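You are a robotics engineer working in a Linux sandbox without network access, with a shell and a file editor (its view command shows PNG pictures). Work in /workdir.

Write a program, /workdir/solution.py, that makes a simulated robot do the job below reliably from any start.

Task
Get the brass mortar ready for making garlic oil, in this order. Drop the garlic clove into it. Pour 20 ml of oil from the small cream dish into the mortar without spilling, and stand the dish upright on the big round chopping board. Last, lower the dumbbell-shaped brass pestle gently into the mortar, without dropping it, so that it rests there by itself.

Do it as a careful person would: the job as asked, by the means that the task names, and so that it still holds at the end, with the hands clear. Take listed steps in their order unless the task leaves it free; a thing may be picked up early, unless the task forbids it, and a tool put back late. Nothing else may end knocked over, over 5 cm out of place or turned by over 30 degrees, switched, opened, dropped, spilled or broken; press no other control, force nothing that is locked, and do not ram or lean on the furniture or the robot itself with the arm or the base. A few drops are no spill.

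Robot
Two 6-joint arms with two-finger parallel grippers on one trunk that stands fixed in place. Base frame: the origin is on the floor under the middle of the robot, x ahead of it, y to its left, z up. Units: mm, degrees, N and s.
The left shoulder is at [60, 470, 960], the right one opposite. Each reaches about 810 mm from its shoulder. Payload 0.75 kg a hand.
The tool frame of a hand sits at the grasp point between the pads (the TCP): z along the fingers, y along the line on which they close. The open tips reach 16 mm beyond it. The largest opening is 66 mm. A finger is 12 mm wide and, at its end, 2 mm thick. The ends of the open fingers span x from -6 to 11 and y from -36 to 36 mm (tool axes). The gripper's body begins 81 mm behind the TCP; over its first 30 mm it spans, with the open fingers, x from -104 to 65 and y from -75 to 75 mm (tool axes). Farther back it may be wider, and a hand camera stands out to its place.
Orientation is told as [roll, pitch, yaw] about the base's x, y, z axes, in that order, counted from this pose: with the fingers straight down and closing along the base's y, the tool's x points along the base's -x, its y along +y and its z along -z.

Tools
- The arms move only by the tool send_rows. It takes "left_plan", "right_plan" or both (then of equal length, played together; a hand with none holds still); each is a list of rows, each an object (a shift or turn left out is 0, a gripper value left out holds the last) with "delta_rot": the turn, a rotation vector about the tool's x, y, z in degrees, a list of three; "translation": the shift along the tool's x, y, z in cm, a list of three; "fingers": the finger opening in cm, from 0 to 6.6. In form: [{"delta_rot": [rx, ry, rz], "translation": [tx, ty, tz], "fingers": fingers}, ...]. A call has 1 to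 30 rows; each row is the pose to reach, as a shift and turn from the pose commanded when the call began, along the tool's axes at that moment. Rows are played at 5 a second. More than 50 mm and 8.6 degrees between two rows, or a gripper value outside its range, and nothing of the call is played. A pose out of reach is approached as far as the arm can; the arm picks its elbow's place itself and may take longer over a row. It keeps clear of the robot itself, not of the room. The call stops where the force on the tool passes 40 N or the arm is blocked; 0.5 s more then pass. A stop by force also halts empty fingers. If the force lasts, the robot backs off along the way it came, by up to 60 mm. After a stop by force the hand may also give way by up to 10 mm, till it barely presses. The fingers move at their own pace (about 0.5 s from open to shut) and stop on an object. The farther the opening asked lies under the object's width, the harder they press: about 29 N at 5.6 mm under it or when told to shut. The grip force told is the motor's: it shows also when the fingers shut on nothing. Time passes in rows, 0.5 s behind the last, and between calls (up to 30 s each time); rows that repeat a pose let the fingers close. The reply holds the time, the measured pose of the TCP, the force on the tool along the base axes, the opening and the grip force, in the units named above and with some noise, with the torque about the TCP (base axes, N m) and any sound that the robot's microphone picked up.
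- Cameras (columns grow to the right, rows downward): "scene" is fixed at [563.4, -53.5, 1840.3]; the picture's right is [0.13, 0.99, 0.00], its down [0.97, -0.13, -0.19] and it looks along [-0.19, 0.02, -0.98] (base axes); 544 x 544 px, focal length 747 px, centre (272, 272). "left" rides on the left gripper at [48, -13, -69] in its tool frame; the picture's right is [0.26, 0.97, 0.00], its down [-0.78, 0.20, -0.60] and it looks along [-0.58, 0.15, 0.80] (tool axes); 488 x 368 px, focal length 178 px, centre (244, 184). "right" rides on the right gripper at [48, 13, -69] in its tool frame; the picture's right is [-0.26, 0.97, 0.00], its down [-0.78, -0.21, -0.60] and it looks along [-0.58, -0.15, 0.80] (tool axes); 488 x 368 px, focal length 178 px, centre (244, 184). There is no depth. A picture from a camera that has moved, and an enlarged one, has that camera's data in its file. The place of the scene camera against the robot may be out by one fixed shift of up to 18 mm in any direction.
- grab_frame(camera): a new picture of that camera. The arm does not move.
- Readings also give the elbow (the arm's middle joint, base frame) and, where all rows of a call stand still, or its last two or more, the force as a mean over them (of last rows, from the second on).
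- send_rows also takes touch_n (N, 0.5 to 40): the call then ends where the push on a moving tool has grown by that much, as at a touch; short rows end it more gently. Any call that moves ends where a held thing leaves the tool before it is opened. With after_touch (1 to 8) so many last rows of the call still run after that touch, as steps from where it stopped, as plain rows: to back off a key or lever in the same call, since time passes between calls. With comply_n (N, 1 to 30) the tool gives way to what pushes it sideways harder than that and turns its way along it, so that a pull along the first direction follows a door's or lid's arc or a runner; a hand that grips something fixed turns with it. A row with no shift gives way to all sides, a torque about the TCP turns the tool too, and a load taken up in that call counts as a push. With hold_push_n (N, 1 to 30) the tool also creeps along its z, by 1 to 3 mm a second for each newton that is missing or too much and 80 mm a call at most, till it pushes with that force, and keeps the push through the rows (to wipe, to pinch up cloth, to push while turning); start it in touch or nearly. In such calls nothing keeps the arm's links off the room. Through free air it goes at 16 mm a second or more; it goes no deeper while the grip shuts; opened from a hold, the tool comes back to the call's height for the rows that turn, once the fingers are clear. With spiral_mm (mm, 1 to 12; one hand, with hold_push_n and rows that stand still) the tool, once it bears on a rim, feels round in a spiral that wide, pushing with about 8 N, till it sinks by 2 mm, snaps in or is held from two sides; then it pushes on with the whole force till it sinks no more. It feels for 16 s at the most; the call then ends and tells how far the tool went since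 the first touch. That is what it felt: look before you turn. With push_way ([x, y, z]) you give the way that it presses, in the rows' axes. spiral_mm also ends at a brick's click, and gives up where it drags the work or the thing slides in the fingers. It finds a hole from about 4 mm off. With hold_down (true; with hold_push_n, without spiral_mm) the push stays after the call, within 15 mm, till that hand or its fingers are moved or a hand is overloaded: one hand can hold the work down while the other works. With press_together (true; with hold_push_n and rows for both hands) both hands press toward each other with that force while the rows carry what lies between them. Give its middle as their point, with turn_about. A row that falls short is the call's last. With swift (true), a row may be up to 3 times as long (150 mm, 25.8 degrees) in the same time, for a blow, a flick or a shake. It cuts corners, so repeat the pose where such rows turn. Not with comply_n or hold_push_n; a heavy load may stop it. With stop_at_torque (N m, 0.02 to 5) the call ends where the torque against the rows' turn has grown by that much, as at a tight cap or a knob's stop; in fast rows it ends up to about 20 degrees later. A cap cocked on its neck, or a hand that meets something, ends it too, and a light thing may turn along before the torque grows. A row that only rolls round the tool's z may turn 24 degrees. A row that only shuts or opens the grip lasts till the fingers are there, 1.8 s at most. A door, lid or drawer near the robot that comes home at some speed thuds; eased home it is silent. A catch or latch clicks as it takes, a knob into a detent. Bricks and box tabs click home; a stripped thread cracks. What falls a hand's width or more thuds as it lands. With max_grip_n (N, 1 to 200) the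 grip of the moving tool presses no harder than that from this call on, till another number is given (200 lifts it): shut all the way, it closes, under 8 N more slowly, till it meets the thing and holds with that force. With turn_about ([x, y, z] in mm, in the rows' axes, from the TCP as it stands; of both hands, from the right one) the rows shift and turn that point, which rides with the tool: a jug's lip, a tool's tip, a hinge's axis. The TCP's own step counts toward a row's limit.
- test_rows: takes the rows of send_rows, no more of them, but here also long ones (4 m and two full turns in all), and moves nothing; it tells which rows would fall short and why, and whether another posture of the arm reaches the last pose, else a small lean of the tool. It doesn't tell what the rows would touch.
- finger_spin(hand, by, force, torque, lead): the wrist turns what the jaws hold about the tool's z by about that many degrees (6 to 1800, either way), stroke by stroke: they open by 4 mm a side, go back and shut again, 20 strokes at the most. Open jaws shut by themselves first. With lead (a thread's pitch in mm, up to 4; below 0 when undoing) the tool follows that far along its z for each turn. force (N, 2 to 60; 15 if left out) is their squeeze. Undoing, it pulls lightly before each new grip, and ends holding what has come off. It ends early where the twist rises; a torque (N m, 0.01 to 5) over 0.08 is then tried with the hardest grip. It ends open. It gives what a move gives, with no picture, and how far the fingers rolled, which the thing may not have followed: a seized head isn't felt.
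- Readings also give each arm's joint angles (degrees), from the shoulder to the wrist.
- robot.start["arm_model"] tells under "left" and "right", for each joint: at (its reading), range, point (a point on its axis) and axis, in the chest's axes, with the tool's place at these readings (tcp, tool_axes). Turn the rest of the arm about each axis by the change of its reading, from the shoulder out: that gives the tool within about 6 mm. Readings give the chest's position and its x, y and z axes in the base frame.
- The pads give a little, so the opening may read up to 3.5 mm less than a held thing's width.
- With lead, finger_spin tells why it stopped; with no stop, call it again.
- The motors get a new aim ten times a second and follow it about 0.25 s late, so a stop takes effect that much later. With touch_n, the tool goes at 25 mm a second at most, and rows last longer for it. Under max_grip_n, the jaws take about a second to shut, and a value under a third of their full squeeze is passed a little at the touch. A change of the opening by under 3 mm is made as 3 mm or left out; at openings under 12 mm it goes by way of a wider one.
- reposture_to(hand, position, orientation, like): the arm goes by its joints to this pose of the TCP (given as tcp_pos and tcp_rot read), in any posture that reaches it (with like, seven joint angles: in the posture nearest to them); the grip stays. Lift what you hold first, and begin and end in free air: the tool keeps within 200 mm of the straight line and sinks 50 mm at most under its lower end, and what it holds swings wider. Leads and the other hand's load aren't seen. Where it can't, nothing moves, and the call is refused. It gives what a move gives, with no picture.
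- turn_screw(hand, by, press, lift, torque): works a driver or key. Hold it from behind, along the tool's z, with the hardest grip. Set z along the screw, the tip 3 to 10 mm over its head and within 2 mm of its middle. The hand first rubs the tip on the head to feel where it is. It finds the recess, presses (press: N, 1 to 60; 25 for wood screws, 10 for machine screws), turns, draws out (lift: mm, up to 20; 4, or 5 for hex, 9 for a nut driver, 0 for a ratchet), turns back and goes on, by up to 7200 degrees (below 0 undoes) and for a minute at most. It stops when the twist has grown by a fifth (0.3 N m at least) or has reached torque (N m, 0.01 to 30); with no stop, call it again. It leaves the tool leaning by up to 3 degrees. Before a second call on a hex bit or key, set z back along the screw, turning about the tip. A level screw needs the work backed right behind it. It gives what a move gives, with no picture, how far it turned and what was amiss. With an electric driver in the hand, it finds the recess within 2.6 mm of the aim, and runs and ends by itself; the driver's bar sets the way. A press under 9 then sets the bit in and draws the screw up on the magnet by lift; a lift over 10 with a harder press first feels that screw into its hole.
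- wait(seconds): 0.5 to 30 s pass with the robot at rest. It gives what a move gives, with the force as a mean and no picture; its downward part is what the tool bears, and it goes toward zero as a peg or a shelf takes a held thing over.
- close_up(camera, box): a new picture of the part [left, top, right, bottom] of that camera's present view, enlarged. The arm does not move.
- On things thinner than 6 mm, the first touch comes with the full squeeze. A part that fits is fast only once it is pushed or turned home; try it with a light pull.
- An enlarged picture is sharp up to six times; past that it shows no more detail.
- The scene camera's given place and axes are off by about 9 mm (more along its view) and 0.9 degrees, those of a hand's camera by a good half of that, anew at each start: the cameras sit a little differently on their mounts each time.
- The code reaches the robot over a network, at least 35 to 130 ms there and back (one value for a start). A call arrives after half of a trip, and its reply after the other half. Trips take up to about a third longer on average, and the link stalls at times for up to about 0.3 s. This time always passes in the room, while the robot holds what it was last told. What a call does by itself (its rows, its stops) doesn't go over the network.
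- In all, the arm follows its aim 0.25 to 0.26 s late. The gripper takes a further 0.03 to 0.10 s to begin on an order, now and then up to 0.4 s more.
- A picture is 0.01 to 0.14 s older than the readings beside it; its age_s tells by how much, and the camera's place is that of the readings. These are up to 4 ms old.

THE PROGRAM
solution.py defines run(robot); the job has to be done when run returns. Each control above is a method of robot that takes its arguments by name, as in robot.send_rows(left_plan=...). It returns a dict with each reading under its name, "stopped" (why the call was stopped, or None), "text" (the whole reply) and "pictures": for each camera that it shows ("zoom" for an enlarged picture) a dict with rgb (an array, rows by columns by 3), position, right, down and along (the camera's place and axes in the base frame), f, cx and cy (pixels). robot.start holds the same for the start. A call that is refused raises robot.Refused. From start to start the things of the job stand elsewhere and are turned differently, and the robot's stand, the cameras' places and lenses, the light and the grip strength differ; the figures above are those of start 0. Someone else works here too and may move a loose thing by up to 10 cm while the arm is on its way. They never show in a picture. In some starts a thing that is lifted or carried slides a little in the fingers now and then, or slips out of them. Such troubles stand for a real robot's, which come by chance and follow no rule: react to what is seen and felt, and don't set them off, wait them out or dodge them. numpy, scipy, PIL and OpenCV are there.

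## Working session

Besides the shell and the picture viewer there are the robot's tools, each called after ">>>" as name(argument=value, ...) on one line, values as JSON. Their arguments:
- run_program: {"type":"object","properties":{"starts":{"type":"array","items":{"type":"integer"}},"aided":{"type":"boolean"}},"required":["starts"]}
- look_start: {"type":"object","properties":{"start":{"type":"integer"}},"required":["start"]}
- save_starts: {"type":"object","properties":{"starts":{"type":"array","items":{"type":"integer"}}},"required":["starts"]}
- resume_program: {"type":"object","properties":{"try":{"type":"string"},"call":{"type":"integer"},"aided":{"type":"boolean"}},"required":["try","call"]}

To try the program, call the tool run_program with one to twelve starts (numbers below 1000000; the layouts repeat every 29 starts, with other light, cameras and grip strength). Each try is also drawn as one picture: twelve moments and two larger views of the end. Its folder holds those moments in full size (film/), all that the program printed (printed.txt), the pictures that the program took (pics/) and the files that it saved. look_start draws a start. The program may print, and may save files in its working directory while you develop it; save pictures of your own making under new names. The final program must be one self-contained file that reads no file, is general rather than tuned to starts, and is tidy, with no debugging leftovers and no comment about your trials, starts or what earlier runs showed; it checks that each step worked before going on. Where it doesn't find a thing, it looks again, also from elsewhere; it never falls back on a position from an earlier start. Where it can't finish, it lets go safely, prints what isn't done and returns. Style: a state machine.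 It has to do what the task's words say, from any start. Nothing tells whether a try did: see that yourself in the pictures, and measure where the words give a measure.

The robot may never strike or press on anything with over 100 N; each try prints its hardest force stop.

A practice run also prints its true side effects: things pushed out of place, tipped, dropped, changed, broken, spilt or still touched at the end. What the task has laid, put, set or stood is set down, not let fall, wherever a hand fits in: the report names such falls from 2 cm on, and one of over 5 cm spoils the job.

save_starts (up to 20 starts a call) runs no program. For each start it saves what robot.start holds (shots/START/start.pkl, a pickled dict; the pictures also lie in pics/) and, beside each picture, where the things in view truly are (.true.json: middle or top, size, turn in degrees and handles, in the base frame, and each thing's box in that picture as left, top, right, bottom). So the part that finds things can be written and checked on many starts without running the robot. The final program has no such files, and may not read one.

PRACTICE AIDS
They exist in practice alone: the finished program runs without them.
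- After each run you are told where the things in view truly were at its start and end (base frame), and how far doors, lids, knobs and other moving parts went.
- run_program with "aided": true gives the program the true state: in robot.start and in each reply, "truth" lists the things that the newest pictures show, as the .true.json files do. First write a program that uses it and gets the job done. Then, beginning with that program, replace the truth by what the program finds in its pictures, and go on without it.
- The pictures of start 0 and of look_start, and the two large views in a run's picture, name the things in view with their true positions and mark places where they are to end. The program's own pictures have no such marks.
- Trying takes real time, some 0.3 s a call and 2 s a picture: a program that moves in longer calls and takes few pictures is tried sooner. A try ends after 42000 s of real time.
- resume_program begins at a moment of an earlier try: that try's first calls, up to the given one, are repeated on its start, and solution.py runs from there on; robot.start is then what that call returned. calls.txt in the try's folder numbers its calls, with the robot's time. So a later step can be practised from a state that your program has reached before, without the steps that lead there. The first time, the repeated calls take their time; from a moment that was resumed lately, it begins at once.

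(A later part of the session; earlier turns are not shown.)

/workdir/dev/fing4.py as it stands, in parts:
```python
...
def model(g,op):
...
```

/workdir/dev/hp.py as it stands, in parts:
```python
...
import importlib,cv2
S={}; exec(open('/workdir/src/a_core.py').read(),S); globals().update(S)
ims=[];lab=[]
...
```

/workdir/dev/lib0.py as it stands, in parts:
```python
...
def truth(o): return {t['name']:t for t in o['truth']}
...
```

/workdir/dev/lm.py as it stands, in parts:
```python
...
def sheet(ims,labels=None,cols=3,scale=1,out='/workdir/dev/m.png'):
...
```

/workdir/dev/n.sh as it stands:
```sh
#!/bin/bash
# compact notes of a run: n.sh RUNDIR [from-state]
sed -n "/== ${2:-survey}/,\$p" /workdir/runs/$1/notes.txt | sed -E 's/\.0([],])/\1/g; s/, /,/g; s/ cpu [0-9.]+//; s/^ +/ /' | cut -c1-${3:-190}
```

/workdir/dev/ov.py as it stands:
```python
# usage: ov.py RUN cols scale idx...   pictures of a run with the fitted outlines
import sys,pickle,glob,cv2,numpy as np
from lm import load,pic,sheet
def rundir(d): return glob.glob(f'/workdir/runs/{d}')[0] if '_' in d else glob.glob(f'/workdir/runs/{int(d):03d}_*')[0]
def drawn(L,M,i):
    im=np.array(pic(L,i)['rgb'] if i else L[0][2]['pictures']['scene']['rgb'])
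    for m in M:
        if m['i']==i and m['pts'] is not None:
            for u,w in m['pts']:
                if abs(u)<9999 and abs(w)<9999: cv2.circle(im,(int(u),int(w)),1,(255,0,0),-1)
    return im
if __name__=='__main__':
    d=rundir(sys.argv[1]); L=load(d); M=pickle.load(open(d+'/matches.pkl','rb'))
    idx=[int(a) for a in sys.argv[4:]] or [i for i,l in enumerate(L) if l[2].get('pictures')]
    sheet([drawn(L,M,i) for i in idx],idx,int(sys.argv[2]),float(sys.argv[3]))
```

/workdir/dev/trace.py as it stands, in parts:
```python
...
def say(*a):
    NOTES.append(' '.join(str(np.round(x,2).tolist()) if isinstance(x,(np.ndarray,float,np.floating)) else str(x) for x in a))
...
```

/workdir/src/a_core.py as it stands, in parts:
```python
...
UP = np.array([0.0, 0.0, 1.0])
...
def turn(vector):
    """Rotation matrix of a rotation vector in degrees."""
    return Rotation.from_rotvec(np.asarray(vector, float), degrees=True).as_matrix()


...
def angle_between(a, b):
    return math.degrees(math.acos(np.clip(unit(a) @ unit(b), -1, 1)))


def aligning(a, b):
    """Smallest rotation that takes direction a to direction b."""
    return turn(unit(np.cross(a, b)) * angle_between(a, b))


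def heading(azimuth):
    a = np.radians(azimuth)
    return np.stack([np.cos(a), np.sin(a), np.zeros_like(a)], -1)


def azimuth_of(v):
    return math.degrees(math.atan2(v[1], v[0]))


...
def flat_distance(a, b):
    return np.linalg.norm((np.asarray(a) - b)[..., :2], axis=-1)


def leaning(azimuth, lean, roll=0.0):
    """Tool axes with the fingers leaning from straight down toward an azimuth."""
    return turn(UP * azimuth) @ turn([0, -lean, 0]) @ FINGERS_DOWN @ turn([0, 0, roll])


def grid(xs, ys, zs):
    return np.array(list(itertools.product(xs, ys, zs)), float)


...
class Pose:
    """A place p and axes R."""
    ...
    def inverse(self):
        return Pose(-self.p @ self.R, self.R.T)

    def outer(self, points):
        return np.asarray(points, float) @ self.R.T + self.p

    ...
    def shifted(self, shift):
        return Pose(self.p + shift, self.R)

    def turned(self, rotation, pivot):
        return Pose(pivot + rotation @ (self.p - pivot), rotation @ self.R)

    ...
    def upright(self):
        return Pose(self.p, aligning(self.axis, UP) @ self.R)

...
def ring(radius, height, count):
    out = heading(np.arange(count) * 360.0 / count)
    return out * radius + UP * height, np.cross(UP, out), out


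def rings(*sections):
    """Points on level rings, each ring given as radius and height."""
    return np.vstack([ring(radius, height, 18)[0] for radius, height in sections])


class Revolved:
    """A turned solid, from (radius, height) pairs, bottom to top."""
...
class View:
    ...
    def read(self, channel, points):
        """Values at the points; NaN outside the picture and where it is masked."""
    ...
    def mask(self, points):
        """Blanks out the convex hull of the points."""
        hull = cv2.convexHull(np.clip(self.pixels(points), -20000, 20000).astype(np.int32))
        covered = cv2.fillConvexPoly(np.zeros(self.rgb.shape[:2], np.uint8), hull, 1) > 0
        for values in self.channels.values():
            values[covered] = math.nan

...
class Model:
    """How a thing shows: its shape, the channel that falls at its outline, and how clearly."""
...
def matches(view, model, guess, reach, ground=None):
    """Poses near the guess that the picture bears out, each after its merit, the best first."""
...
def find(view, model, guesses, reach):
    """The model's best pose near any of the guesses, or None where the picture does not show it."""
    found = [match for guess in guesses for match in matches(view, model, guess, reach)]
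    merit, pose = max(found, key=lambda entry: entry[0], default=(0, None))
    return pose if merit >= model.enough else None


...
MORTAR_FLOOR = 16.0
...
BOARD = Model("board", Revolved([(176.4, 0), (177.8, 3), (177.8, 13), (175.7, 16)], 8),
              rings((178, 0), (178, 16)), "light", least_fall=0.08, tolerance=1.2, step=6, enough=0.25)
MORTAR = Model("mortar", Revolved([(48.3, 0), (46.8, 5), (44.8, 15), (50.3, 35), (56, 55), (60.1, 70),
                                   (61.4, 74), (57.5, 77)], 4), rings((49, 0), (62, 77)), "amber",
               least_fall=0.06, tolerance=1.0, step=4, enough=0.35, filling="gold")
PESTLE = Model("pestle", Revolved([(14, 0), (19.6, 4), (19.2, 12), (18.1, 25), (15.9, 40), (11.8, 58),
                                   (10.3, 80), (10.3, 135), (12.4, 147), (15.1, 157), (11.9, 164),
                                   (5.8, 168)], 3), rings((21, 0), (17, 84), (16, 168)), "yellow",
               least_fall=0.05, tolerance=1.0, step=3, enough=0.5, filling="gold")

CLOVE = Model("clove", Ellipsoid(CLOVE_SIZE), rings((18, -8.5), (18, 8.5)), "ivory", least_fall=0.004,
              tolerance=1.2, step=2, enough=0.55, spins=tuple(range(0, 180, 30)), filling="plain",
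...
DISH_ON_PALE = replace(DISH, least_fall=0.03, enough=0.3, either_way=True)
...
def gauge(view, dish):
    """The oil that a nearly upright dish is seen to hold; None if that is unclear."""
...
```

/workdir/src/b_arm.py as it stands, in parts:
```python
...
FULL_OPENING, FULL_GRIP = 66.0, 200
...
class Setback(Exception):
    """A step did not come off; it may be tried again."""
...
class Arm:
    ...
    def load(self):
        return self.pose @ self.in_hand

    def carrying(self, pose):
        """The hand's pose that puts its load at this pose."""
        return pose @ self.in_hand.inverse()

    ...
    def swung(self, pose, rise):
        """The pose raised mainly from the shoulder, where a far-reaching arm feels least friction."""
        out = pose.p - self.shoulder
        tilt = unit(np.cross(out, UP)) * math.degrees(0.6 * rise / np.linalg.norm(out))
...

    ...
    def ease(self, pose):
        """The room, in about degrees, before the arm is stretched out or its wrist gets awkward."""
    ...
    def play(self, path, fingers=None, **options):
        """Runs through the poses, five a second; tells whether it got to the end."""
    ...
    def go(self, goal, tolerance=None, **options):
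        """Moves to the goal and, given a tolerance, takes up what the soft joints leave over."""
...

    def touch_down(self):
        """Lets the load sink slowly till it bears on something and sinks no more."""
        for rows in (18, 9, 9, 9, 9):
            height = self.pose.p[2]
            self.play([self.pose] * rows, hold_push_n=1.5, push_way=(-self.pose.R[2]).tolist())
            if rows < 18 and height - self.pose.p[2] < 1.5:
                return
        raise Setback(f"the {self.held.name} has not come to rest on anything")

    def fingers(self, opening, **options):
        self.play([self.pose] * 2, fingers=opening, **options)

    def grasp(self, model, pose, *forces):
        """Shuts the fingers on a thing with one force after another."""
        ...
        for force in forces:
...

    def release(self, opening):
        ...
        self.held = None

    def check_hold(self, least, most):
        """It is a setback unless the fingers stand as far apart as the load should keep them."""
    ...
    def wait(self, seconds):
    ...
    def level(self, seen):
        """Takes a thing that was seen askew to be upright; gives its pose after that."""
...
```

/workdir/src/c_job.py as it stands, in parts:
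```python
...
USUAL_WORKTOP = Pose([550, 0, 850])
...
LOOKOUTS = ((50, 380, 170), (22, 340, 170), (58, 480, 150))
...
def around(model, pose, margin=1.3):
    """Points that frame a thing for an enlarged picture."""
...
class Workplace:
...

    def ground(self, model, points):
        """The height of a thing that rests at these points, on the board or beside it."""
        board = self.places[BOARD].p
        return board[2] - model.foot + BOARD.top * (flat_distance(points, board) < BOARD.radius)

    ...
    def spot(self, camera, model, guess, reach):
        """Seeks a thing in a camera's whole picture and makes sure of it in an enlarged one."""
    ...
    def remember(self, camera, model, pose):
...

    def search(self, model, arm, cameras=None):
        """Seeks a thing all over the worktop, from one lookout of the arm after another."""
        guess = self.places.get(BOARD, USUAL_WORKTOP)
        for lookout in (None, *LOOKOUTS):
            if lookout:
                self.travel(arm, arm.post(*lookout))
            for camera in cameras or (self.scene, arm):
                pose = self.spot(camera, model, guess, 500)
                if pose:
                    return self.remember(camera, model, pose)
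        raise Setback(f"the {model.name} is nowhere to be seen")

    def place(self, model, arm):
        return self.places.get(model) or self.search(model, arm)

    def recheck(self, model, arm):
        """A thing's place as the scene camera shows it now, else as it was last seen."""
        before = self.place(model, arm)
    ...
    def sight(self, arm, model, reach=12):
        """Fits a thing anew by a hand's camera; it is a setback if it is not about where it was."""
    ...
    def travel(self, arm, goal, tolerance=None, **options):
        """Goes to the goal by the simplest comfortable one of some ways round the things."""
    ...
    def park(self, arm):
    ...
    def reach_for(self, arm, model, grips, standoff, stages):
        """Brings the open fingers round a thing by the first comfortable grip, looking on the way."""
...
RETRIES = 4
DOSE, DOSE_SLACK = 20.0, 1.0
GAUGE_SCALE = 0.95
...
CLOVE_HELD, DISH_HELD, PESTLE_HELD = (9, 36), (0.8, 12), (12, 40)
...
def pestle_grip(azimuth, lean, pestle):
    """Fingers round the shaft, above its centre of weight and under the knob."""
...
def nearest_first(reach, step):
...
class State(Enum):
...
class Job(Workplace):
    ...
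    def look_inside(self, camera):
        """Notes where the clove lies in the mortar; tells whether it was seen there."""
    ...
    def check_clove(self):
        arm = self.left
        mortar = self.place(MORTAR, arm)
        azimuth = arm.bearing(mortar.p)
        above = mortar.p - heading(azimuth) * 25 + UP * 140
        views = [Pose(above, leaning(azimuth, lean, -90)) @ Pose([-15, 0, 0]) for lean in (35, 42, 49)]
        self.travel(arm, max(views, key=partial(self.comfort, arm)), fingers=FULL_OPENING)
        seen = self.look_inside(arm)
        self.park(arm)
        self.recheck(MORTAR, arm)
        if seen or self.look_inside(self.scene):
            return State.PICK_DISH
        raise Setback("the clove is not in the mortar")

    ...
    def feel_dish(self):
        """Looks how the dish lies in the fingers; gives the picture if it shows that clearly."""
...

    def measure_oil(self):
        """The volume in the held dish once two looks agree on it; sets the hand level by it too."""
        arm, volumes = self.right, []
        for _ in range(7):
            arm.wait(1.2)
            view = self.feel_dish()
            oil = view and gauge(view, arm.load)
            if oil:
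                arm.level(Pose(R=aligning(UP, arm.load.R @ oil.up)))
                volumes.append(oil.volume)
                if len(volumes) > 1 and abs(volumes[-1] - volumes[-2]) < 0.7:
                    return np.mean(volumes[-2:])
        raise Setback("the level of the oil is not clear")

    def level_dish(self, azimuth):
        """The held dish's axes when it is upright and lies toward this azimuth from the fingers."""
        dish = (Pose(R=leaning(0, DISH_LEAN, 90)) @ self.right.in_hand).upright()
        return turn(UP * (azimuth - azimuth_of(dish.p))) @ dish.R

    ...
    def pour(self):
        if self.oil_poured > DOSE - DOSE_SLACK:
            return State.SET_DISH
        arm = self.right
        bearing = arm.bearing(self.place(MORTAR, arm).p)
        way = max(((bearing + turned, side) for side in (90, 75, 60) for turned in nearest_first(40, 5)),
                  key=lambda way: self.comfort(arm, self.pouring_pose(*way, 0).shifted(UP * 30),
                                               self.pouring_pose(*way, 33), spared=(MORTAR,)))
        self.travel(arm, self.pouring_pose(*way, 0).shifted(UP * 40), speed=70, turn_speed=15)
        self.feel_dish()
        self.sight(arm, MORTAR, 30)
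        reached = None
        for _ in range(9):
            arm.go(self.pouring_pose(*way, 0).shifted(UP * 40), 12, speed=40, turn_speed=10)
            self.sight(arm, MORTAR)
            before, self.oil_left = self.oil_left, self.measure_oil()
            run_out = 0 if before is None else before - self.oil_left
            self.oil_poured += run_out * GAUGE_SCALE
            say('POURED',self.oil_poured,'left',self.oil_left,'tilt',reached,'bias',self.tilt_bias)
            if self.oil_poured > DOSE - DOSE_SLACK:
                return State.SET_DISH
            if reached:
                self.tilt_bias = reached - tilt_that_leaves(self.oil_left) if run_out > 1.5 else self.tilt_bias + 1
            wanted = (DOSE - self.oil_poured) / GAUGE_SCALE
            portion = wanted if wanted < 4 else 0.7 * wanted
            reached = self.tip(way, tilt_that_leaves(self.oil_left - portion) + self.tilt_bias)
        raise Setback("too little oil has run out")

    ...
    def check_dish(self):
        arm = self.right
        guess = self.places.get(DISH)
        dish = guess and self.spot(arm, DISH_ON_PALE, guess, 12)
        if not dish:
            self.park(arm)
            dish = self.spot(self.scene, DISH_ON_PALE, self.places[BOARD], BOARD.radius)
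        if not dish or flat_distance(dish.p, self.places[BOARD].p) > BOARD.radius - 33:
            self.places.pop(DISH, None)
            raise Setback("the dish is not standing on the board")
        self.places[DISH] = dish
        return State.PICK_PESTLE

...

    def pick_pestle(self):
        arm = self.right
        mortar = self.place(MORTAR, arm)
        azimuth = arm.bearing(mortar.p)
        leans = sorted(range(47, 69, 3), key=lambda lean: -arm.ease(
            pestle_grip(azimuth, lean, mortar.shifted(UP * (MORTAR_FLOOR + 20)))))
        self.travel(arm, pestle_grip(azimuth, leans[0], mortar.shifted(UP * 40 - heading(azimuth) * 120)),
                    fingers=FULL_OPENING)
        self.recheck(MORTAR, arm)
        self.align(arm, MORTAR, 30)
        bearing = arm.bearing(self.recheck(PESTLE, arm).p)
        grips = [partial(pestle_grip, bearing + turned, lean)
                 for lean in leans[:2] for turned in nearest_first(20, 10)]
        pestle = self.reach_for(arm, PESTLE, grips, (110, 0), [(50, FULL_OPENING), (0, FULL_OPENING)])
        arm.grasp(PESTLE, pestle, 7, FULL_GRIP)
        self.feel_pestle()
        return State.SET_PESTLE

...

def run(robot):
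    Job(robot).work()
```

View /workdir/dev/m.png

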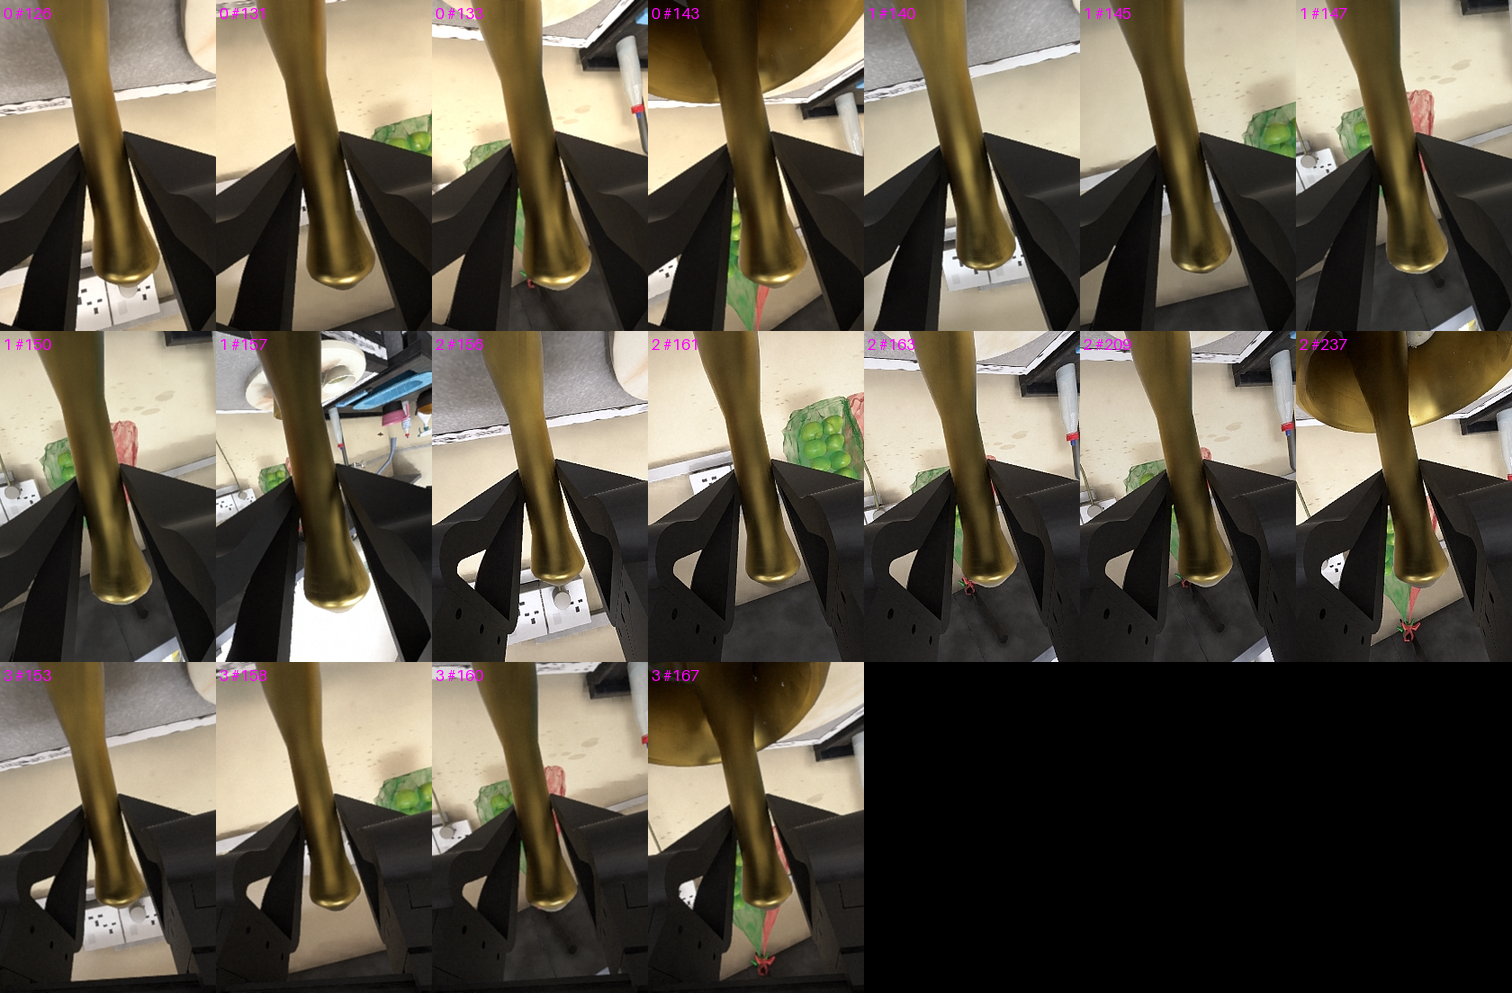

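```bash
cd /workdir; cat > dev/ed.py <<'E'
class F:
    def __init__(s,n): s.p='/workdir/src/'+{'a':'a_core.py','b':'b_arm.py','c':'c_job.py'}[n]; s.s=open(s.p).read()
    def rep(s,old,new):
        assert old in s.s, old
        s.s=s.s.replace(old,new,1); s.save()
    def between(s,a,b,new):
        i=s.s.index(a); j=s.s.index(b,i+1) if b else len(s.s); s.s=s.s[:i]+new+s.s[j:]; s.save()
    def save(s): open(s.p,'w').write(s.s)
E
cd dev; python3 - <<'E'
from ed import F
a,b,c=F('a'),F('b'),F('c')
a.rep('''CLOVE = Model(''','''HANDLE_START = 95.0
HANDLE = replace(PESTLE, shape=Revolved([(10.3, 0), (10.3, 40), (12.4, 52), (15.1, 62), (11.9, 69), (5.8, 73)], 3),
                 enough=0.4, turn_sd=(7, 7, 90))

CLOVE = Model(''')
b.between('    def touch_down(self','    def fingers(self','''    def touch_down(self):
        """Lets the load sink slowly till it bears on something and sinks no more."""
        push = 4.0 if self.held is PESTLE else 2.5
        for rows in (18, 9, 9, 9, 9, 9, 9, 9):
            height = self.pose.p[2]
            self.play([self.pose] * rows, hold_push_n=push, push_way=(-self.pose.R[2]).tolist())
            if rows < 18 and height - self.pose.p[2] < 1.2:
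                return
        raise Setback(f"the {self.held.name} has not come to rest on anything")

''')
c.between('    def search(self','    def place(self','''    def search(self, model, arm, cameras=None):
        """Seeks a thing all over the worktop, from one lookout of a free arm after another."""
        guess = self.places.get(BOARD, USUAL_WORKTOP)
        scout = self.other(arm) if arm.held else arm
        for lookout in (None, *LOOKOUTS):
            if lookout:
                self.travel(scout, scout.post(*lookout))
            for camera in cameras or (self.scene, scout):
                pose = self.spot(camera, model, guess, 500)
                if pose:
                    self.remember(camera, model, pose)
                    if scout is not arm:
                        self.park(scout)
                    return self.places[model]
        raise Setback(f"the {model.name} is nowhere to be seen")

''')
c.rep('''    def ground(self''','''    def other(self, arm):
        return self.right if arm is self.left else self.left

    def ground(self''')
c.between('    def measure_oil(self','    def level_dish','''    def measure_oil(self):
        """The volume in the held dish once three looks agree on it; sets the hand level by it too."""
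        arm, volumes = self.right, []
        for _ in range(8):
            arm.wait(1.2)
            view = self.feel_dish()
            oil = view and gauge(view, arm.load)
            if oil:
                arm.level(Pose(R=aligning(UP, arm.load.R @ oil.up)))
                volumes.append(oil.volume)
                if len(volumes) >= 3 and np.ptp(volumes[-3:]) < 1.6:
                    return np.mean(volumes[-3:])
        raise Setback("the level of the oil is not clear")

''')
c.rep('''            wanted = (DOSE - self.oil_poured) / GAUGE_SCALE
            portion = wanted if wanted < 4 else 0.7 * wanted
''','''            portion = 0.75 * (DOSE - self.oil_poured) / GAUGE_SCALE
''')
c.rep('DOSE, DOSE_SLACK = 20.0, 1.0','DOSE, DOSE_SLACK = 20.0, 1.2')
c.rep('''        if not dish:
            self.park(arm)
            dish = self.spot(self.scene, DISH_ON_PALE, self.places[BOARD], BOARD.radius)
''','''        self.park(arm)
        dish = dish or self.spot(self.scene, DISH_ON_PALE, self.places[BOARD], BOARD.radius)
''')
c.between('    def pick_pestle(self','def run(robot)','''    def watch_mortar(self):
        """Has the left hand look at the mortar from the side; gives how far it is from where it was thought."""
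        arm = self.left
        before = self.place(MORTAR, self.right)
        azimuth = arm.bearing(before.p)
        post = Pose(before.p - heading(azimuth) * 170 + UP * 140, leaning(azimuth, 48))
        if np.linalg.norm(post.p - arm.pose.p) > 50:
            self.travel(arm, post, fingers=FULL_OPENING)
        return self.sight(arm, MORTAR, 40).p - before.p

    def pick_pestle(self):
        arm = self.right
        mortar = self.recheck(MORTAR, arm)
        self.look_inside(self.scene)
        self.watch_mortar()
        leans = sorted(range(47, 69, 3), key=lambda lean: -arm.ease(
            pestle_grip(arm.bearing(mortar.p), lean, mortar.shifted(UP * (MORTAR_FLOOR + 20)))))
        bearing = arm.bearing(self.recheck(PESTLE, arm).p)
        grips = [partial(pestle_grip, bearing + turned, lean)
                 for lean in leans[:2] for turned in nearest_first(20, 10)]
        pestle = self.reach_for(arm, PESTLE, grips, (110, 0), [(50, FULL_OPENING), (0, FULL_OPENING)])
        arm.grasp(PESTLE, pestle, 7, FULL_GRIP)
        arm.check_hold(*PESTLE_HELD)
        return State.SET_PESTLE

    def watch_pestle(self):
        """Looks from the side how the pestle hangs over the mortar."""
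        arm = self.right
        arm.check_hold(*PESTLE_HELD)
        guess = arm.load.shifted(self.watch_mortar())
        guesses = [guess.turned(turn(arm.pose.R[:, 1] * twist), arm.pose.p).shifted(UP * slid)
                   for twist in (0, -12, 12) for slid in (0, -10, 10, -20)]
        pestle = find(self.left.view(around(PESTLE, guess, 1.6)), PESTLE, guesses, 24)
        if pestle:
            arm.in_hand = arm.pose.inverse() @ pestle

    def pestle_spot(self):
        """The place on the mortar's floor nearest to its middle that keeps clear of the clove."""
        clove = self.clove_inside.outer(grid([-7, 0, 7], [0], [0]))
        offset = max(rings((0, 0), (5, 0), (9, 0), (13, 0)), key=lambda at: min(flat_distance(clove, at).min(), 37))
        return self.places[MORTAR].p + offset + UP * MORTAR_FLOOR

    def set_pestle(self):
        arm = self.right
        self.watch_mortar()
        foot, reach = arm.load.p, partial(flat_distance, arm.shoulder)
        inward = np.clip(reach(foot) - reach(self.pestle_spot()), -25, 25)
        clear = MORTAR.top - MORTAR_FLOOR + 32

        def over(point, height):
            axes = turn(UP * (arm.bearing(point) - arm.bearing(arm.load.p))) @ arm.load.upright().R
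            return arm.carrying(arm.swung(Pose([*point[:2], self.pestle_spot()[2]], axes), height))

        arm.go(over(foot, clear + max(0, 15 + 2.5 * inward)), 12, speed=70)
        arm.check_hold(*PESTLE_HELD)
        arm.go(over(self.pestle_spot(), clear + max(0, -2.5 * inward)), speed=70, turn_speed=20)
        self.watch_pestle()
        arm.go(over(self.pestle_spot(), clear - 20), 9, speed=50)
        self.watch_pestle()
        arm.go(over(self.pestle_spot(), 22), 6, speed=50)
        arm.touch_down()
        arm.check_hold(*PESTLE_HELD)
        say('pestle foot',arm.load.p-self.pestle_spot(),'spot',self.pestle_spot()-self.places[MORTAR].p,'clove',self.clove_inside.p,'tilt',angle_between(arm.load.axis,UP))
        if arm.load.p[2] - self.pestle_spot()[2] > 30:
            raise Setback("the pestle has not gone down into the mortar")
        arm.release(FULL_OPENING)
        arm.go(arm.swung(arm.pose, 30).shifted(-heading(azimuth_of(arm.pose.axis)) * 130), speed=60)
        return State.CHECK_PESTLE

    def handle_seen(self, arm):
        """Whether a hand's camera shows the pestle's handle rising out of the mortar, upright or leaning."""
        mortar = self.spot(arm, MORTAR, self.places[MORTAR], 40) or self.places[MORTAR]
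        view = arm.view(mortar.outer(rings((125, 40), (50, 200))))
        view.mask(mortar.outer(MORTAR.hull))
        feet = [Pose(UP * MORTAR_FLOOR)]
        feet += [Pose(heading(azimuth) * out + UP * height, turn(heading(azimuth + 90) * lean))
                 for lean, out, height in ((36, 0, 24), (52, -30, 27)) for azimuth in range(0, 360, 20)]
        return any(find(view, HANDLE, [mortar @ foot @ Pose(UP * HANDLE_START)], 21) for foot in feet)

    def check_pestle(self):
        self.watch_mortar()
        seen = self.handle_seen(self.left) or self.handle_seen(self.right)
        for arm in (self.right, self.left):
            self.park(arm)
        if not seen:
            raise Setback("the pestle is not in the mortar")
        return State.DONE


''')
E
cd ..; python3 - <<'E'
s=open('/workdir/dev/trace.py').read()
if 'TRUTHLINE' not in s:
    s=s.replace("            return o\n        return f","""            if n=='send_rows' and 'right_plan' in k and 15<o['right_opening']<25 and 'pestle' in s.truth: NOTES[-1]+=' TRUE %s %s'%(s.truth['pestle']['centre'],s.truth['pestle']['tilt']) # TRUTHLINE
            return o
        return f""")
    open('/workdir/dev/trace.py','w').write(s)
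E
./build.sh dev/trace.py
```

```text
(no output)
```

>>> run_program(starts=[1,2,4,5,6,7], aided=true)

```text
start 1: the program ran to its end; ended at 265 s after 175 calls; force stops 0; side effects: none; picture: runs/016_start1/film.png
truly, at the start (base frame, mm): garlic clove middle [483.0, 115.0, 874.0], turned -88.0 degrees; brass mortar middle [545.0, -5.0, 905.0], turned -90.0 degrees; oil dish middle [606.0, -257.0, 867.0], turned 73.0 degrees; chopping board middle [585.0, 85.0, 858.0], turned -90.0 degrees; pestle middle [655.0, -150.0, 934.0], turned -90.0 degrees; dish rag middle [479.0, -346.0, 868.0], its own corners [[519.0, -279.0, 854.0], [484.0, -366.0, 853.0], [414.0, -398.0, 826.0], [410.0, -254.0, 844.0]], 32% lying open
truly, at the end (base frame, mm): garlic clove middle [527.0, -19.0, 890.0], turned -133.0 degrees; brass mortar middle [545.0, -5.0, 905.0], turned -90.0 degrees; oil dish middle [475.0, 101.0, 883.0], turned 118.0 degrees; chopping board middle [585.0, 85.0, 858.0], turned -90.0 degrees; pestle middle [557.0, 7.0, 966.0], turned -75.0 degrees; chilli squeeze bottle middle [505.0, -448.0, 955.0], turned -90.0 degrees; spice jar middle [463.0, -578.0, 1280.0], turned -118.0 degrees; dish rag middle [479.0, -346.0, 868.0], its own corners [[519.0, -279.0, 854.0], [484.0, -366.0, 853.0], [414.0, -398.0, 826.0], [410.0, -254.0, 844.0]], 32% lying open; spice jar lid middle [463.0, -578.0, 1327.0], turned -118.0 degrees; water jug middle [695.0, -422.0, 1015.0], turned -90.0 degrees; freezer door middle [337.0, -765.0, 1005.0], turned to 0.0 degrees (shut 0.0, open 110.0); sink scraper middle [628.0, 396.0, 859.0], turned -88.0 degrees
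truly, parts that move: cabinet drawer slides from 0 (shut) to 260 (open) mm: 0 at the start, 0 to 0 on the way, 0 at the end; tall cabinet door turns from 0 (shut) to 88 (open) degrees: 0 at the start, 0 to 0 on the way, 0 at the end; freezer door turns from 0 (shut) to 110 (open) degrees: 0 at the start, 0 to 0 on the way, 0 at the end
Done: the mortar holds the clove, 19.3 ml of oil and the pestle.

start 2: the program ran to its end; ended at 221 s after 153 calls; force stops 0; side effects: none; picture: runs/016_start2/film.png
truly, at the start (base frame, mm): garlic clove middle [483.0, 65.0, 874.0], turned -88.0 degrees; brass mortar middle [545.0, -55.0, 905.0], turned -90.0 degrees; oil dish middle [487.0, -228.0, 867.0], turned -161.0 degrees; chopping board middle [585.0, 35.0, 858.0], turned -90.0 degrees; pestle middle [655.0, -200.0, 934.0], turned -90.0 degrees; dish rag middle [479.0, -396.0, 868.0], its own corners [[519.0, -329.0, 854.0], [484.0, -416.0, 853.0], [414.0, -448.0, 826.0], [410.0, -304.0, 844.0]], 32% lying open; sink tap knob middle [723.0, 465.0, 1172.0], turned to 0.0 degrees (shut 0.0, open 120.0); chilli squeeze bottle middle [505.0, -498.0, 955.0], turned -90.0 degrees
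truly, at the end (base frame, mm): garlic clove middle [549.0, -32.0, 890.0], turned 97.0 degrees; brass mortar middle [545.0, -55.0, 905.0], turned -90.0 degrees; oil dish middle [454.0, 50.0, 883.0], turned -149.0 degrees; chopping board middle [585.0, 35.0, 858.0], turned -90.0 degrees; pestle middle [558.0, -69.0, 966.0], turned -76.0 degrees; chilli squeeze bottle middle [505.0, -498.0, 955.0], turned -90.0 degrees; dish rag middle [479.0, -396.0, 868.0], its own corners [[519.0, -329.0, 854.0], [484.0, -416.0, 853.0], [414.0, -448.0, 826.0], [410.0, -304.0, 844.0]], 32% lying open; spice jar lid middle [442.0, -690.0, 1323.0], turned -132.0 degrees; sink scraper middle [628.0, 346.0, 859.0], turned -88.0 degrees; water jug middle [695.0, -472.0, 1015.0], turned -90.0 degrees
truly, parts that move: sink tap knob turns from 0 (shut) to 120 (open) degrees: 0 at the start, 0 to 0 on the way, 0 at the end; cabinet drawer slides from 0 (shut) to 260 (open) mm: 0 at the start, 0 to 0 on the way, 0 at the end; tall cabinet door turns from 0 (shut) to 88 (open) degrees: 0 at the start, 0 to 0 on the way, 0 at the end
Done: the mortar holds the clove, 21.2 ml of oil and the pestle.

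start 4: the program ran to its end; ended at 218 s after 164 calls; force stops 0; side effects: none; picture: runs/016_start4/film.png
truly, at the start (base frame, mm): garlic clove middle [433.0, 65.0, 874.0], turned -88.0 degrees; brass mortar middle [495.0, -55.0, 905.0], turned -90.0 degrees; oil dish middle [433.0, -213.0, 867.0], turned -10.0 degrees; chopping board middle [535.0, 35.0, 858.0], turned -90.0 degrees; pestle middle [605.0, -200.0, 934.0], turned -90.0 degrees; dish rag middle [429.0, -396.0, 868.0], its own corners [[469.0, -329.0, 854.0], [434.0, -416.0, 853.0], [364.0, -448.0, 826.0], [360.0, -304.0, 844.0]], 32% lying open; chilli squeeze bottle middle [455.0, -498.0, 955.0], turned -90.0 degrees
truly, at the end (base frame, mm): garlic clove middle [494.0, -67.0, 890.0], turned 141.0 degrees; brass mortar middle [495.0, -55.0, 905.0], turned -90.0 degrees; oil dish middle [434.0, 72.0, 883.0], turned -17.0 degrees; chopping board middle [535.0, 35.0, 858.0], turned -90.0 degrees; pestle middle [505.0, -40.0, 966.0], turned -74.0 degrees; chilli squeeze bottle middle [455.0, -498.0, 955.0], turned -90.0 degrees; dish rag middle [429.0, -396.0, 868.0], its own corners [[469.0, -329.0, 854.0], [434.0, -416.0, 853.0], [364.0, -448.0, 826.0], [360.0, -304.0, 844.0]], 32% lying open; spice jar middle [520.0, -633.0, 1284.0], turned -110.0 degrees; water jug middle [645.0, -472.0, 1015.0], turned -90.0 degrees; storage jar middle [605.0, -635.0, 1292.0], turned -90.0 degrees
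truly, parts that move: cabinet drawer slides from 0 (shut) to 260 (open) mm: 0 at the start, 0 to 0 on the way, 0 at the end; tall cabinet door turns from 0 (shut) to 88 (open) degrees: 0 at the start, 0 to 0 on the way, 0 at the end
Done: the mortar holds the clove, 20.3 ml of oil and the pestle.

start 5: the program ran to its end; ended at 245 s after 172 calls; force stops 0; side effects: none; picture: runs/016_start5/film.png
truly, at the start (base frame, mm): garlic clove middle [483.0, 115.0, 874.0], turned -88.0 degrees; brass mortar middle [545.0, -5.0, 905.0], turned -90.0 degrees; oil dish middle [622.0, -245.0, 867.0], turned 177.0 degrees; chopping board middle [585.0, 85.0, 858.0], turned -90.0 degrees; pestle middle [655.0, -150.0, 934.0], turned -90.0 degrees; dish rag middle [479.0, -346.0, 868.0], its own corners [[519.0, -279.0, 854.0], [484.0, -366.0, 853.0], [414.0, -398.0, 826.0], [410.0, -254.0, 844.0]], 32% lying open; chilli squeeze bottle middle [505.0, -448.0, 955.0], turned -90.0 degrees
truly, at the end (base frame, mm): garlic clove middle [528.0, -10.0, 890.0], turned -95.0 degrees; brass mortar middle [545.0, -5.0, 905.0], turned -90.0 degrees; oil dish middle [468.0, 96.0, 883.0], turned -140.0 degrees; chopping board middle [585.0, 85.0, 858.0], turned -90.0 degrees; pestle middle [556.0, -20.0, 966.0], turned -78.0 degrees; chilli squeeze bottle middle [505.0, -448.0, 955.0], turned -90.0 degrees; dish rag middle [479.0, -346.0, 868.0], its own corners [[519.0, -279.0, 854.0], [484.0, -366.0, 853.0], [414.0, -398.0, 826.0], [410.0, -254.0, 844.0]], 32% lying open; spice jar middle [463.0, -578.0, 1280.0], turned -118.0 degrees; spice jar middle [515.0, -546.0, 1278.0], turned -115.0 degrees; water jug middle [695.0, -422.0, 1015.0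], turned -90.0 degrees; freezer door middle [337.0, -765.0, 1005.0], turned to 0.0 degrees (shut 0.0, open 110.0); sink scraper middle [628.0, 396.0, 859.0], turned -88.0 degrees
truly, parts that move: cabinet drawer slides from 0 (shut) to 260 (open) mm: 0 at the start, 0 to 0 on the way, 0 at the end; tall cabinet door turns from 0 (shut) to 88 (open) degrees: 0 at the start, 0 to 0 on the way, 0 at the end; freezer door turns from 0 (shut) to 110 (open) degrees: 0 at the start, 0 to 0 on the way, 0 at the end
Done: the mortar holds the clove, 19.1 ml of oil and the pestle.

start 6: the program ran to its end; ended at 99 s after 67 calls; force stops 0; side effects: none; picture: runs/016_start6/film.png
truly, at the start (base frame, mm): garlic clove middle [483.0, 165.0, 874.0], turned -88.0 degrees; brass mortar middle [545.0, 45.0, 905.0], turned -90.0 degrees; oil dish middle [534.0, -119.0, 867.0], turned 103.0 degrees; chopping board middle [585.0, 135.0, 858.0], turned -90.0 degrees; pestle middle [655.0, -100.0, 934.0], turned -90.0 degrees; dish rag middle [479.0, -296.0, 868.0], its own corners [[519.0, -229.0, 854.0], [484.0, -316.0, 853.0], [414.0, -348.0, 826.0], [410.0, -204.0, 844.0]], 32% lying open; chilli squeeze bottle middle [505.0, -398.0, 955.0], turned -90.0 degrees
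truly, at the end (base frame, mm): garlic clove middle [543.0, 64.0, 890.0], turned -5.0 degrees; brass mortar middle [545.0, 45.0, 905.0], turned -90.0 degrees; oil dish middle [530.0, -113.0, 867.0], turned 84.0 degrees; chopping board middle [585.0, 135.0, 858.0], turned -90.0 degrees; pestle middle [655.0, -100.0, 934.0], turned -90.0 degrees; dish rag middle [479.0, -296.0, 868.0], its own corners [[519.0, -229.0, 854.0], [484.0, -316.0, 853.0], [414.0, -348.0, 826.0], [410.0, -204.0, 844.0]], 32% lying open; chilli squeeze bottle middle [505.0, -398.0, 955.0], turned -90.0 degrees; water jug middle [695.0, -372.0, 1015.0], turned -90.0 degrees
truly, parts that move: cabinet drawer slides from 0 (shut) to 260 (open) mm: 0 at the start, 0 to 0 on the way, 0 at the end; tall cabinet door turns from 0 (shut) to 88 (open) degrees: 0 at the start, 0 to 0 on the way, 0 at the end
Could not pour the oil into the mortar: the right arm cannot reach there.
Could not pour the oil into the mortar: the right arm cannot reach there.
Could not pour the oil into the mortar: the right arm cannot reach there.
Could not pour the oil into the mortar: the right arm cannot reach there.
Could not pour the oil into the mortar: the right arm cannot reach there.
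Not done: pour the oil into the mortar; stand the dish on the board; see the dish on the board; pick up the pestle; lower the pestle into the mortar; see the pestle rest in the mortar.

start 7: the program ran to its end; ended at 251 s after 176 calls; force stops 0; side effects: none; picture: runs/016_start7/film.png
truly, at the start (base frame, mm): garlic clove middle [483.0, 115.0, 874.0], turned -88.0 degrees; brass mortar middle [545.0, -5.0, 905.0], turned -90.0 degrees; oil dish middle [550.0, -169.0, 867.0], turned -179.0 degrees; chopping board middle [585.0, 85.0, 858.0], turned -90.0 degrees; pestle middle [655.0, -150.0, 934.0], turned -90.0 degrees; dish rag middle [479.0, -346.0, 868.0], its own corners [[519.0, -279.0, 854.0], [484.0, -366.0, 853.0], [414.0, -398.0, 826.0], [410.0, -254.0, 844.0]], 32% lying open
truly, at the end (base frame, mm): garlic clove middle [560.0, -15.0, 890.0], turned -36.0 degrees; brass mortar middle [545.0, -5.0, 905.0], turned -90.0 degrees; oil dish middle [456.0, 99.0, 883.0], turned -142.0 degrees; chopping board middle [585.0, 85.0, 858.0], turned -90.0 degrees; pestle middle [528.0, 2.0, 966.0], turned -73.0 degrees; chilli squeeze bottle middle [505.0, -448.0, 955.0], turned -90.0 degrees; dish rag middle [479.0, -346.0, 868.0], its own corners [[519.0, -279.0, 854.0], [484.0, -366.0, 853.0], [414.0, -398.0, 826.0], [410.0, -254.0, 844.0]], 32% lying open; water jug middle [695.0, -422.0, 1015.0], turned -90.0 degrees; freezer door middle [337.0, -765.0, 1005.0], turned to 0.0 degrees (shut 0.0, open 110.0); sink scraper middle [628.0, 396.0, 859.0], turned -88.0 degrees
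truly, parts that move: cabinet drawer slides from 0 (shut) to 260 (open) mm: 0 at the start, 0 to 0 on the way, 0 at the end; tall cabinet door turns from 0 (shut) to 88 (open) degrees: 0 at the start, 0 to 0 on the way, 0 at the end; freezer door turns from 0 (shut) to 110 (open) degrees: 0 at the start, 0 to 0 on the way, 0 at the end
Done: the mortar holds the clove, 22.0 ml of oil and the pestle.
```

```bash
cd /workdir; ./dev/n.sh 016_start6 pick_dish 150 | sed -n 1,28p; for r in 1 2 4 5 7; do echo $r; grep -h 'POURED\|^set \|dish rests\|pestle foot' runs/016_start$r/notes.txt; done
```

```text
== pick_dish
 ? #41 dish reach 12 merit [0.84] [529.9,-127.8,883.6] moved [-0,0.1,-4.8] tilt 0.52
 #42 r n28 d [-186.4,-45,150.5] -> [451,-162.2,1004.1] [30.5,11,-72.9] F [1.4,0.2,6.8] op 66.0 0.1 q [39,8,97,-3,43,116]  t 56.6
 cal right [-2.17,3.47,-5.5] 0.67
 ? #44 dish reach 30 merit [0.97] [531.9,-134.5,866.6] moved [2,-6.7,-21.7] tilt 3.64
 ? #45 dish reach 12 merit [0.96] [532.3,-134.5,866.5] moved [0.4,0,-0.1] tilt 4.47
 #46 r n11 d [-19.3,-21,91.4] -> [475.3,-157.7,907.6] [25,9.7,-73.7] F [-12,-8,1] op 66.0 0.1 q [37,21,96,-1,37,113]  t 60.1
 #47 r n1 d [1.9,5.4,-2.8] -> [478.1,-155.9,910.7] [25.4,9.9,-73.6] F [-11.5,-8.1,-0.7] op 66.0 0.0 q [37,21,95,0,37,113]  t 60.9
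 ? #48 dish reach 12 merit [0.9] [540,-128.9,874.9] moved [-2,1.5,1.3] tilt 0.48
 #49 r n3 d [3.2,2,22.1] -> [488.2,-147.9,894.9] [25.5,9.7,-74.2] F [-11.1,-11.5,1.1] op 26.1 0.0 q [37,24,93,-2,36,115]  t 62.3
 ? #50 dish reach 12 merit [0.9] [539.3,-128.5,875.5] moved [-0.4,0.1,0.8] tilt 0.07
 #51 r n3 d [2,-0.3,21.3] -> [495.6,-140.1,875.7] [25.8,9.6,-73.7] F [-12.1,-10.6,1.7] op 26.1 0.1 q [38,28,91,-2,34,114]  t 63.8
 ? #52 dish reach 12 merit [0.84] [538.9,-128.2,875.4] moved [-0.4,0.3,-0.1] tilt 0.08
 #53 r n2 d [0,0,0] -> [496.6,-139.1,876.7] [26.2,9.7,-73.4] F [-8.9,-5.7,3.8] op 4.8 21.7 q [38,28,91,-2,33,114]  t 65.2
 ? #54 dish reach 6 merit [0.87] [538.6,-126,876.5] moved [-1.2,1.1,-0.2] tilt 1.28
 #55 r n9 d [7.6,19.6,-39.8] -> [493.5,-139.2,895.9] [23.8,9.4,-74] F [-0.4,0.6,-10.6] op 4.8 22.5 q [38,26,88,-1,40,114]  t 68.1
 #56 r n4 d [3.5,13.1,-22.2] -> [496.3,-138.9,922.6] [26.1,11.1,-73.6] F [5.6,4.9,-6.8] op 4.8 21.9 q [37,24,88,1,40,113]  t 69.5
 ? #57 dish reach 6 merit [0.79] [538.8,-125.2,921.6] moved [3.1,-6,-1.9] tilt 0.11
== pour
 #58 r n13 d [51.6,37.1,-99.6] -> [479.2,-116.5,1035.8] [25.9,12.1,-61.8] F [0.2,0.4,-9] op 4.8 22.0 q [38,19,73,8,60,100]  t 73.3
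!! the right arm cannot reach there
== pour
!! the right arm cannot reach there
== pour
!! the right arm cannot reach there
== pour
!! the right arm cannot reach there
== pour
1
POURED 0.0 left 54.27 tilt None bias 0.0
POURED 10.89 left 42.8 tilt 23.42 bias 0.0
POURED 16.77 left 36.61 tilt 26.22 bias 1.57
POURED 19.33 left 33.91 tilt 26.97 bias 2.13
set [-69.55, 105.61, 32.7] -10.0 3.19
dish rests [2.22, 1.8, 0.29] 0.7
pestle foot [5.05, 2.87, 2.14] spot [9.96, 8.36, 16.0] clove [-20.33, -13.85, 24.51] tilt 2.95
2
POURED 0.0 left 46.23 tilt None bias 0.0
POURED 16.65 left 28.7 tilt 26.56 bias 0.0
POURED 21.16 left 23.96 tilt 28.14 bias -0.74
set [-90.71, 106.64, 32.7] -10.0 12.0
dish rests [-3.0, -1.0, 2.65] 1.46
pestle foot [3.41, 2.45, 10.97] spot [-2.26, -12.8, 16.0] clove [1.88, 22.08, 24.45] tilt 1.77
4
POURED 0.0 left 45.49 tilt None bias 0.0
POURED 18.16 left 26.37 tilt 26.95 bias 0.0
POURED 20.26 left 24.16 tilt 27.6 bias -1.42
set [-60.71, 121.12, 32.7] -20.0 12.0
dish rests [0.11, 3.03, 2.54] 1.1
pestle foot [3.67, 1.71, 13.49] spot [6.5, 11.26, 16.0] clove [-1.57, -14.07, 24.48] tilt 2.17
5
POURED 0.0 left 53.72 tilt None bias 0.0
POURED 9.66 left 43.55 tilt 23.63 bias 0.0
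POURED 14.91 left 38.03 tilt 26.6 bias 2.04
POURED 19.09 left 33.63 tilt 28.1 bias 3.03
set [-80.29, 103.73, 32.7] -20.0 5.16
dish rests [3.19, 2.81, 2.0] 1.74
pestle foot [2.46, 3.2, 6.53] spot [13.0, 0.0, 16.0] clove [-11.42, -6.24, 24.42] tilt 1.82
7
POURED 0.0 left 53.85 tilt None bias 0.0
POURED 9.37 left 43.99 tilt 23.55 bias 0.0
POURED 16.02 left 36.99 tilt 26.74 bias 2.11
POURED 21.98 left 30.71 tilt 28.2 bias 2.78
set [-84.2, 101.34, 32.7] -10.0 8.08
dish rests [1.5, 1.85, 0.59] 1.26
pestle foot [5.59, -4.55, -2.6] spot [-6.5, 11.26, 16.0] clove [8.01, -5.57, 24.47] tilt 1.95
```

```bash
cd /workdir; ./dev/n.sh 016_start1 set_pestle 200 | sed -E 's/ op [0-9. ]+q/ q/; s/ t [0-9.]+//'; ./dev/n.sh 016_start2 set_pestle 200 | grep 'pestle r\|TRUE' | sed -E 's/ op [0-9. ]+q/ q/; s/ t [0-9.]+//; s/d \[.*->//'
```

```text
== set_pestle
 ? #152 mortar reach 40 merit [0.65] [561,2.1,865.1] moved [4.4,-3.6,-2.8] tilt 0.85
 ? #153 mortar reach 12 merit [0.67] [556.2,5.8,867.8] moved [-4.8,3.7,2.7] tilt 0.07
 #154 r n14 d [-92.7,-6.5,-80.5] -> [649.1,-150.7,1044.3] [-3.1,-53.7,20.9] F [1.7,2.3,-13.1] q [32,33,60,-21,36,24]  TRUE [651,-152,1009] 3
 #155 r n8 d [-35.5,-2.3,-30.4] -> [646.6,-154.4,1090.7] [-1.9,-57.9,19.3] F [9.7,5.4,-8.5] q [32,30,59,-22,36,25]  TRUE [651,-154,1056] 7
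 #156 r n21 d [-35.3,179.3,-66.8] -> [545.6,-0.2,1188.4] [-1.9,-63.6,35] F [-13.9,-17,-12.9] q [48,35,35,-18,49,18]  TRUE [552,3,1154] 12
 ? #157 mortar reach 40 merit [0.79] [560,3.4,865.5] moved [3.7,-2.5,-2.2] tilt 0.31
 ? #158 mortar reach 12 merit [0.77] [556,6.1,867.7] moved [-4,2.7,2.3] tilt 0.29
 ? #159 pestle reach 24 merit [0.23] [576.9,26.3,1076.1] moved [-4.6,3.9,3.2] tilt 21.78
 #160 r n18 d [95.5,2.4,69.3] -> [560.4,15.4,1076.2] [-1,-56.9,34.6] F [-8,-9.3,-3.7] q [48,39,45,-18,41,21]  TRUE [564,16,1041] 6
 ? #161 mortar reach 40 merit [0.77] [559.8,3.1,866.6] moved [3.4,-2.5,-1.9] tilt 0.38
 ? #162 mortar reach 12 merit [0.68] [556,5.7,868.8] moved [-3.8,2.6,2.1] tilt 0.21
 ? #163 pestle reach 24 merit [0.39] [574.8,36.5,961.5] moved [9,17.1,19] tilt 5.51
 #164 r n9 d [43.5,-2.8,32.9] -> [565.3,14.9,1024.4] [-2.2,-54.3,35.2] F [2.6,3.7,3.3] q [47,41,50,-20,37,23]  TRUE [566,13,989] 3
 #165 r n18 d [0,0,0] -> [567.7,15.1,1001.9] [-1.7,-55.8,34.5] F [11.5,15,10.9] q [47,41,55,-24,31,28]  TRUE [567,12,967] 8
 #166 r n9 d [0,0,0] -> [567.7,15.1,1001.9] [-1.7,-55.8,34.5] F [-2.8,-1.6,4.2] q [47,41,55,-24,31,28]  TRUE [567,12,967] 8
pestle foot [5.05,2.87,2.14] spot [9.96,8.36,16] clove [-20.33,-13.85,24.51] tilt 2.95
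 #167 r n2 d [0,0,0] -> [568.1,14.7,1002.2] [-2.3,-55.9,34.9] F [1.9,-0.1,0.9] q [47,41,55,-24,31,28] 
 #168 r n24 d [48,-1,-124.5] -> [462.5,-57.1,1010.2] [-2.8,-54.3,35.1] F [12.5,15.9,-1] q [51,16,94,-44,23,52] 
== check_pestle
 ? #169 mortar reach 40 merit [0.7] [560.6,3,866.8] moved [4.1,-2.7,-2.4] tilt 0.2
 ? #170 mortar reach 12 merit [0.64] [556.8,5.9,869.1] moved [-3.8,2.9,2.3] tilt 0.08
 ? #171 mortar reach 40 merit [0.7] [560.3,3.1,866.5] moved [3.7,-3,-2.4] tilt 0.47
 ? #172 mortar reach 12 merit [0.69] [556.7,5.8,868.8] moved [-3.6,2.7,2.3] tilt 0.06
 ? #173 pestle reach 21 merit [0.74] [564.3,21.2,979] moved [7.7,15.4,-0.8] tilt 1.02
 #174 r n14 d [77.4,-159.7,-305.6] -> [298.4,-352.9,1128.3] [-0.4,-17.7,27.4] F [1.8,1.9,-8.8] q [26,-28,105,0,85,-1] 
 #175 l n11 d [76.1,71.8,-265.4] -> [305.4,345.5,1121.9] [-3.9,-15.2,-26.2] F [-0.8,-1.9,-10.8] q [24,-25,104,4,86,-3] 
 #131 r n18  [643.2,-196.9,1088.4] [-3.2,-55.8,18.3] F [1.7,-0.7,-14.2] q [29,25,66,-20,36,22]  TRUE [649,-202,1055] 6
 #132 r n7  [637.5,-199.6,1132.2] [-1.4,-59.7,16.7] F [1.8,-0.1,-14.8] q [29,22,64,-20,36,23]  TRUE [646,-204,1099] 9
 #133 r n19  [542,-69.6,1095.8] [-4.8,-58.6,33.7] F [8.9,8.1,0.5] q [44,21,73,-27,31,29]  TRUE [550,-74,1063] 8
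 ? #136 pestle reach 24 merit [0.38] [566.3,-60.2,974.6] moved [11.8,2.6,-0.4] tilt 7.94
 #137 r n6  [541.8,-66.8,1079.7] [-2.6,-57.2,32.5] F [-5.2,-3.1,-1.6] q [44,22,74,-24,30,28]  TRUE [549,-71,1047] 7
 #138 r n3  [545.1,-68.7,1062.3] [-2.4,-55.6,31.7] F [0.8,2.1,4] q [43,23,75,-24,30,28]  TRUE [552,-73,1029] 5
 ? #141 pestle reach 24 merit [0.34] [556.6,-54.1,936.1] moved [6,8.8,-1.7] tilt 5.6
 #142 r n8  [551.4,-65.3,1009.2] [-3.6,-52.5,32.6] F [-4.5,-3.7,-0.9] q [43,27,76,-27,28,30]  TRUE [557,-71,976] 2
 #143 r n18  [552,-63.9,999.1] [-3.1,-53.2,32.1] F [-2.4,-0.3,6.2] q [43,28,78,-29,25,33]  TRUE [557,-70,967] 1
 #144 r n9  [552.3,-63.5,999] [-3.2,-53.4,32.4] F [0.5,1.5,5.8] q [43,28,78,-29,25,33]  TRUE [557,-70,966] 1
 ? #151 pestle reach 21 merit [0.72] [564.8,-62.6,968.2] moved [11.1,-13.1,-0.2] tilt 1.34
```

```bash
cd /workdir/dev; python3 - <<'E'
from ov import *
ims=[];lab=[]
for r in ('016_start1','016_start2','016_start4','016_start7'):
    d=rundir(r); L=load(d); M=pickle.load(open(d+'/matches.pkl','rb'))
    for i in sorted({m['i'] for m in M if m['name']=='pestle' and L[m['i']][1].get('camera')=='left'}):
        ims.append(drawn(L,M,i)); lab.append(f"{r[4:]} #{i} {max(m.get('merit',0) for m in M if m['i']==i):.2f}")
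sheet(ims,lab,3,0.9)
E
```

```text
(no output)
```

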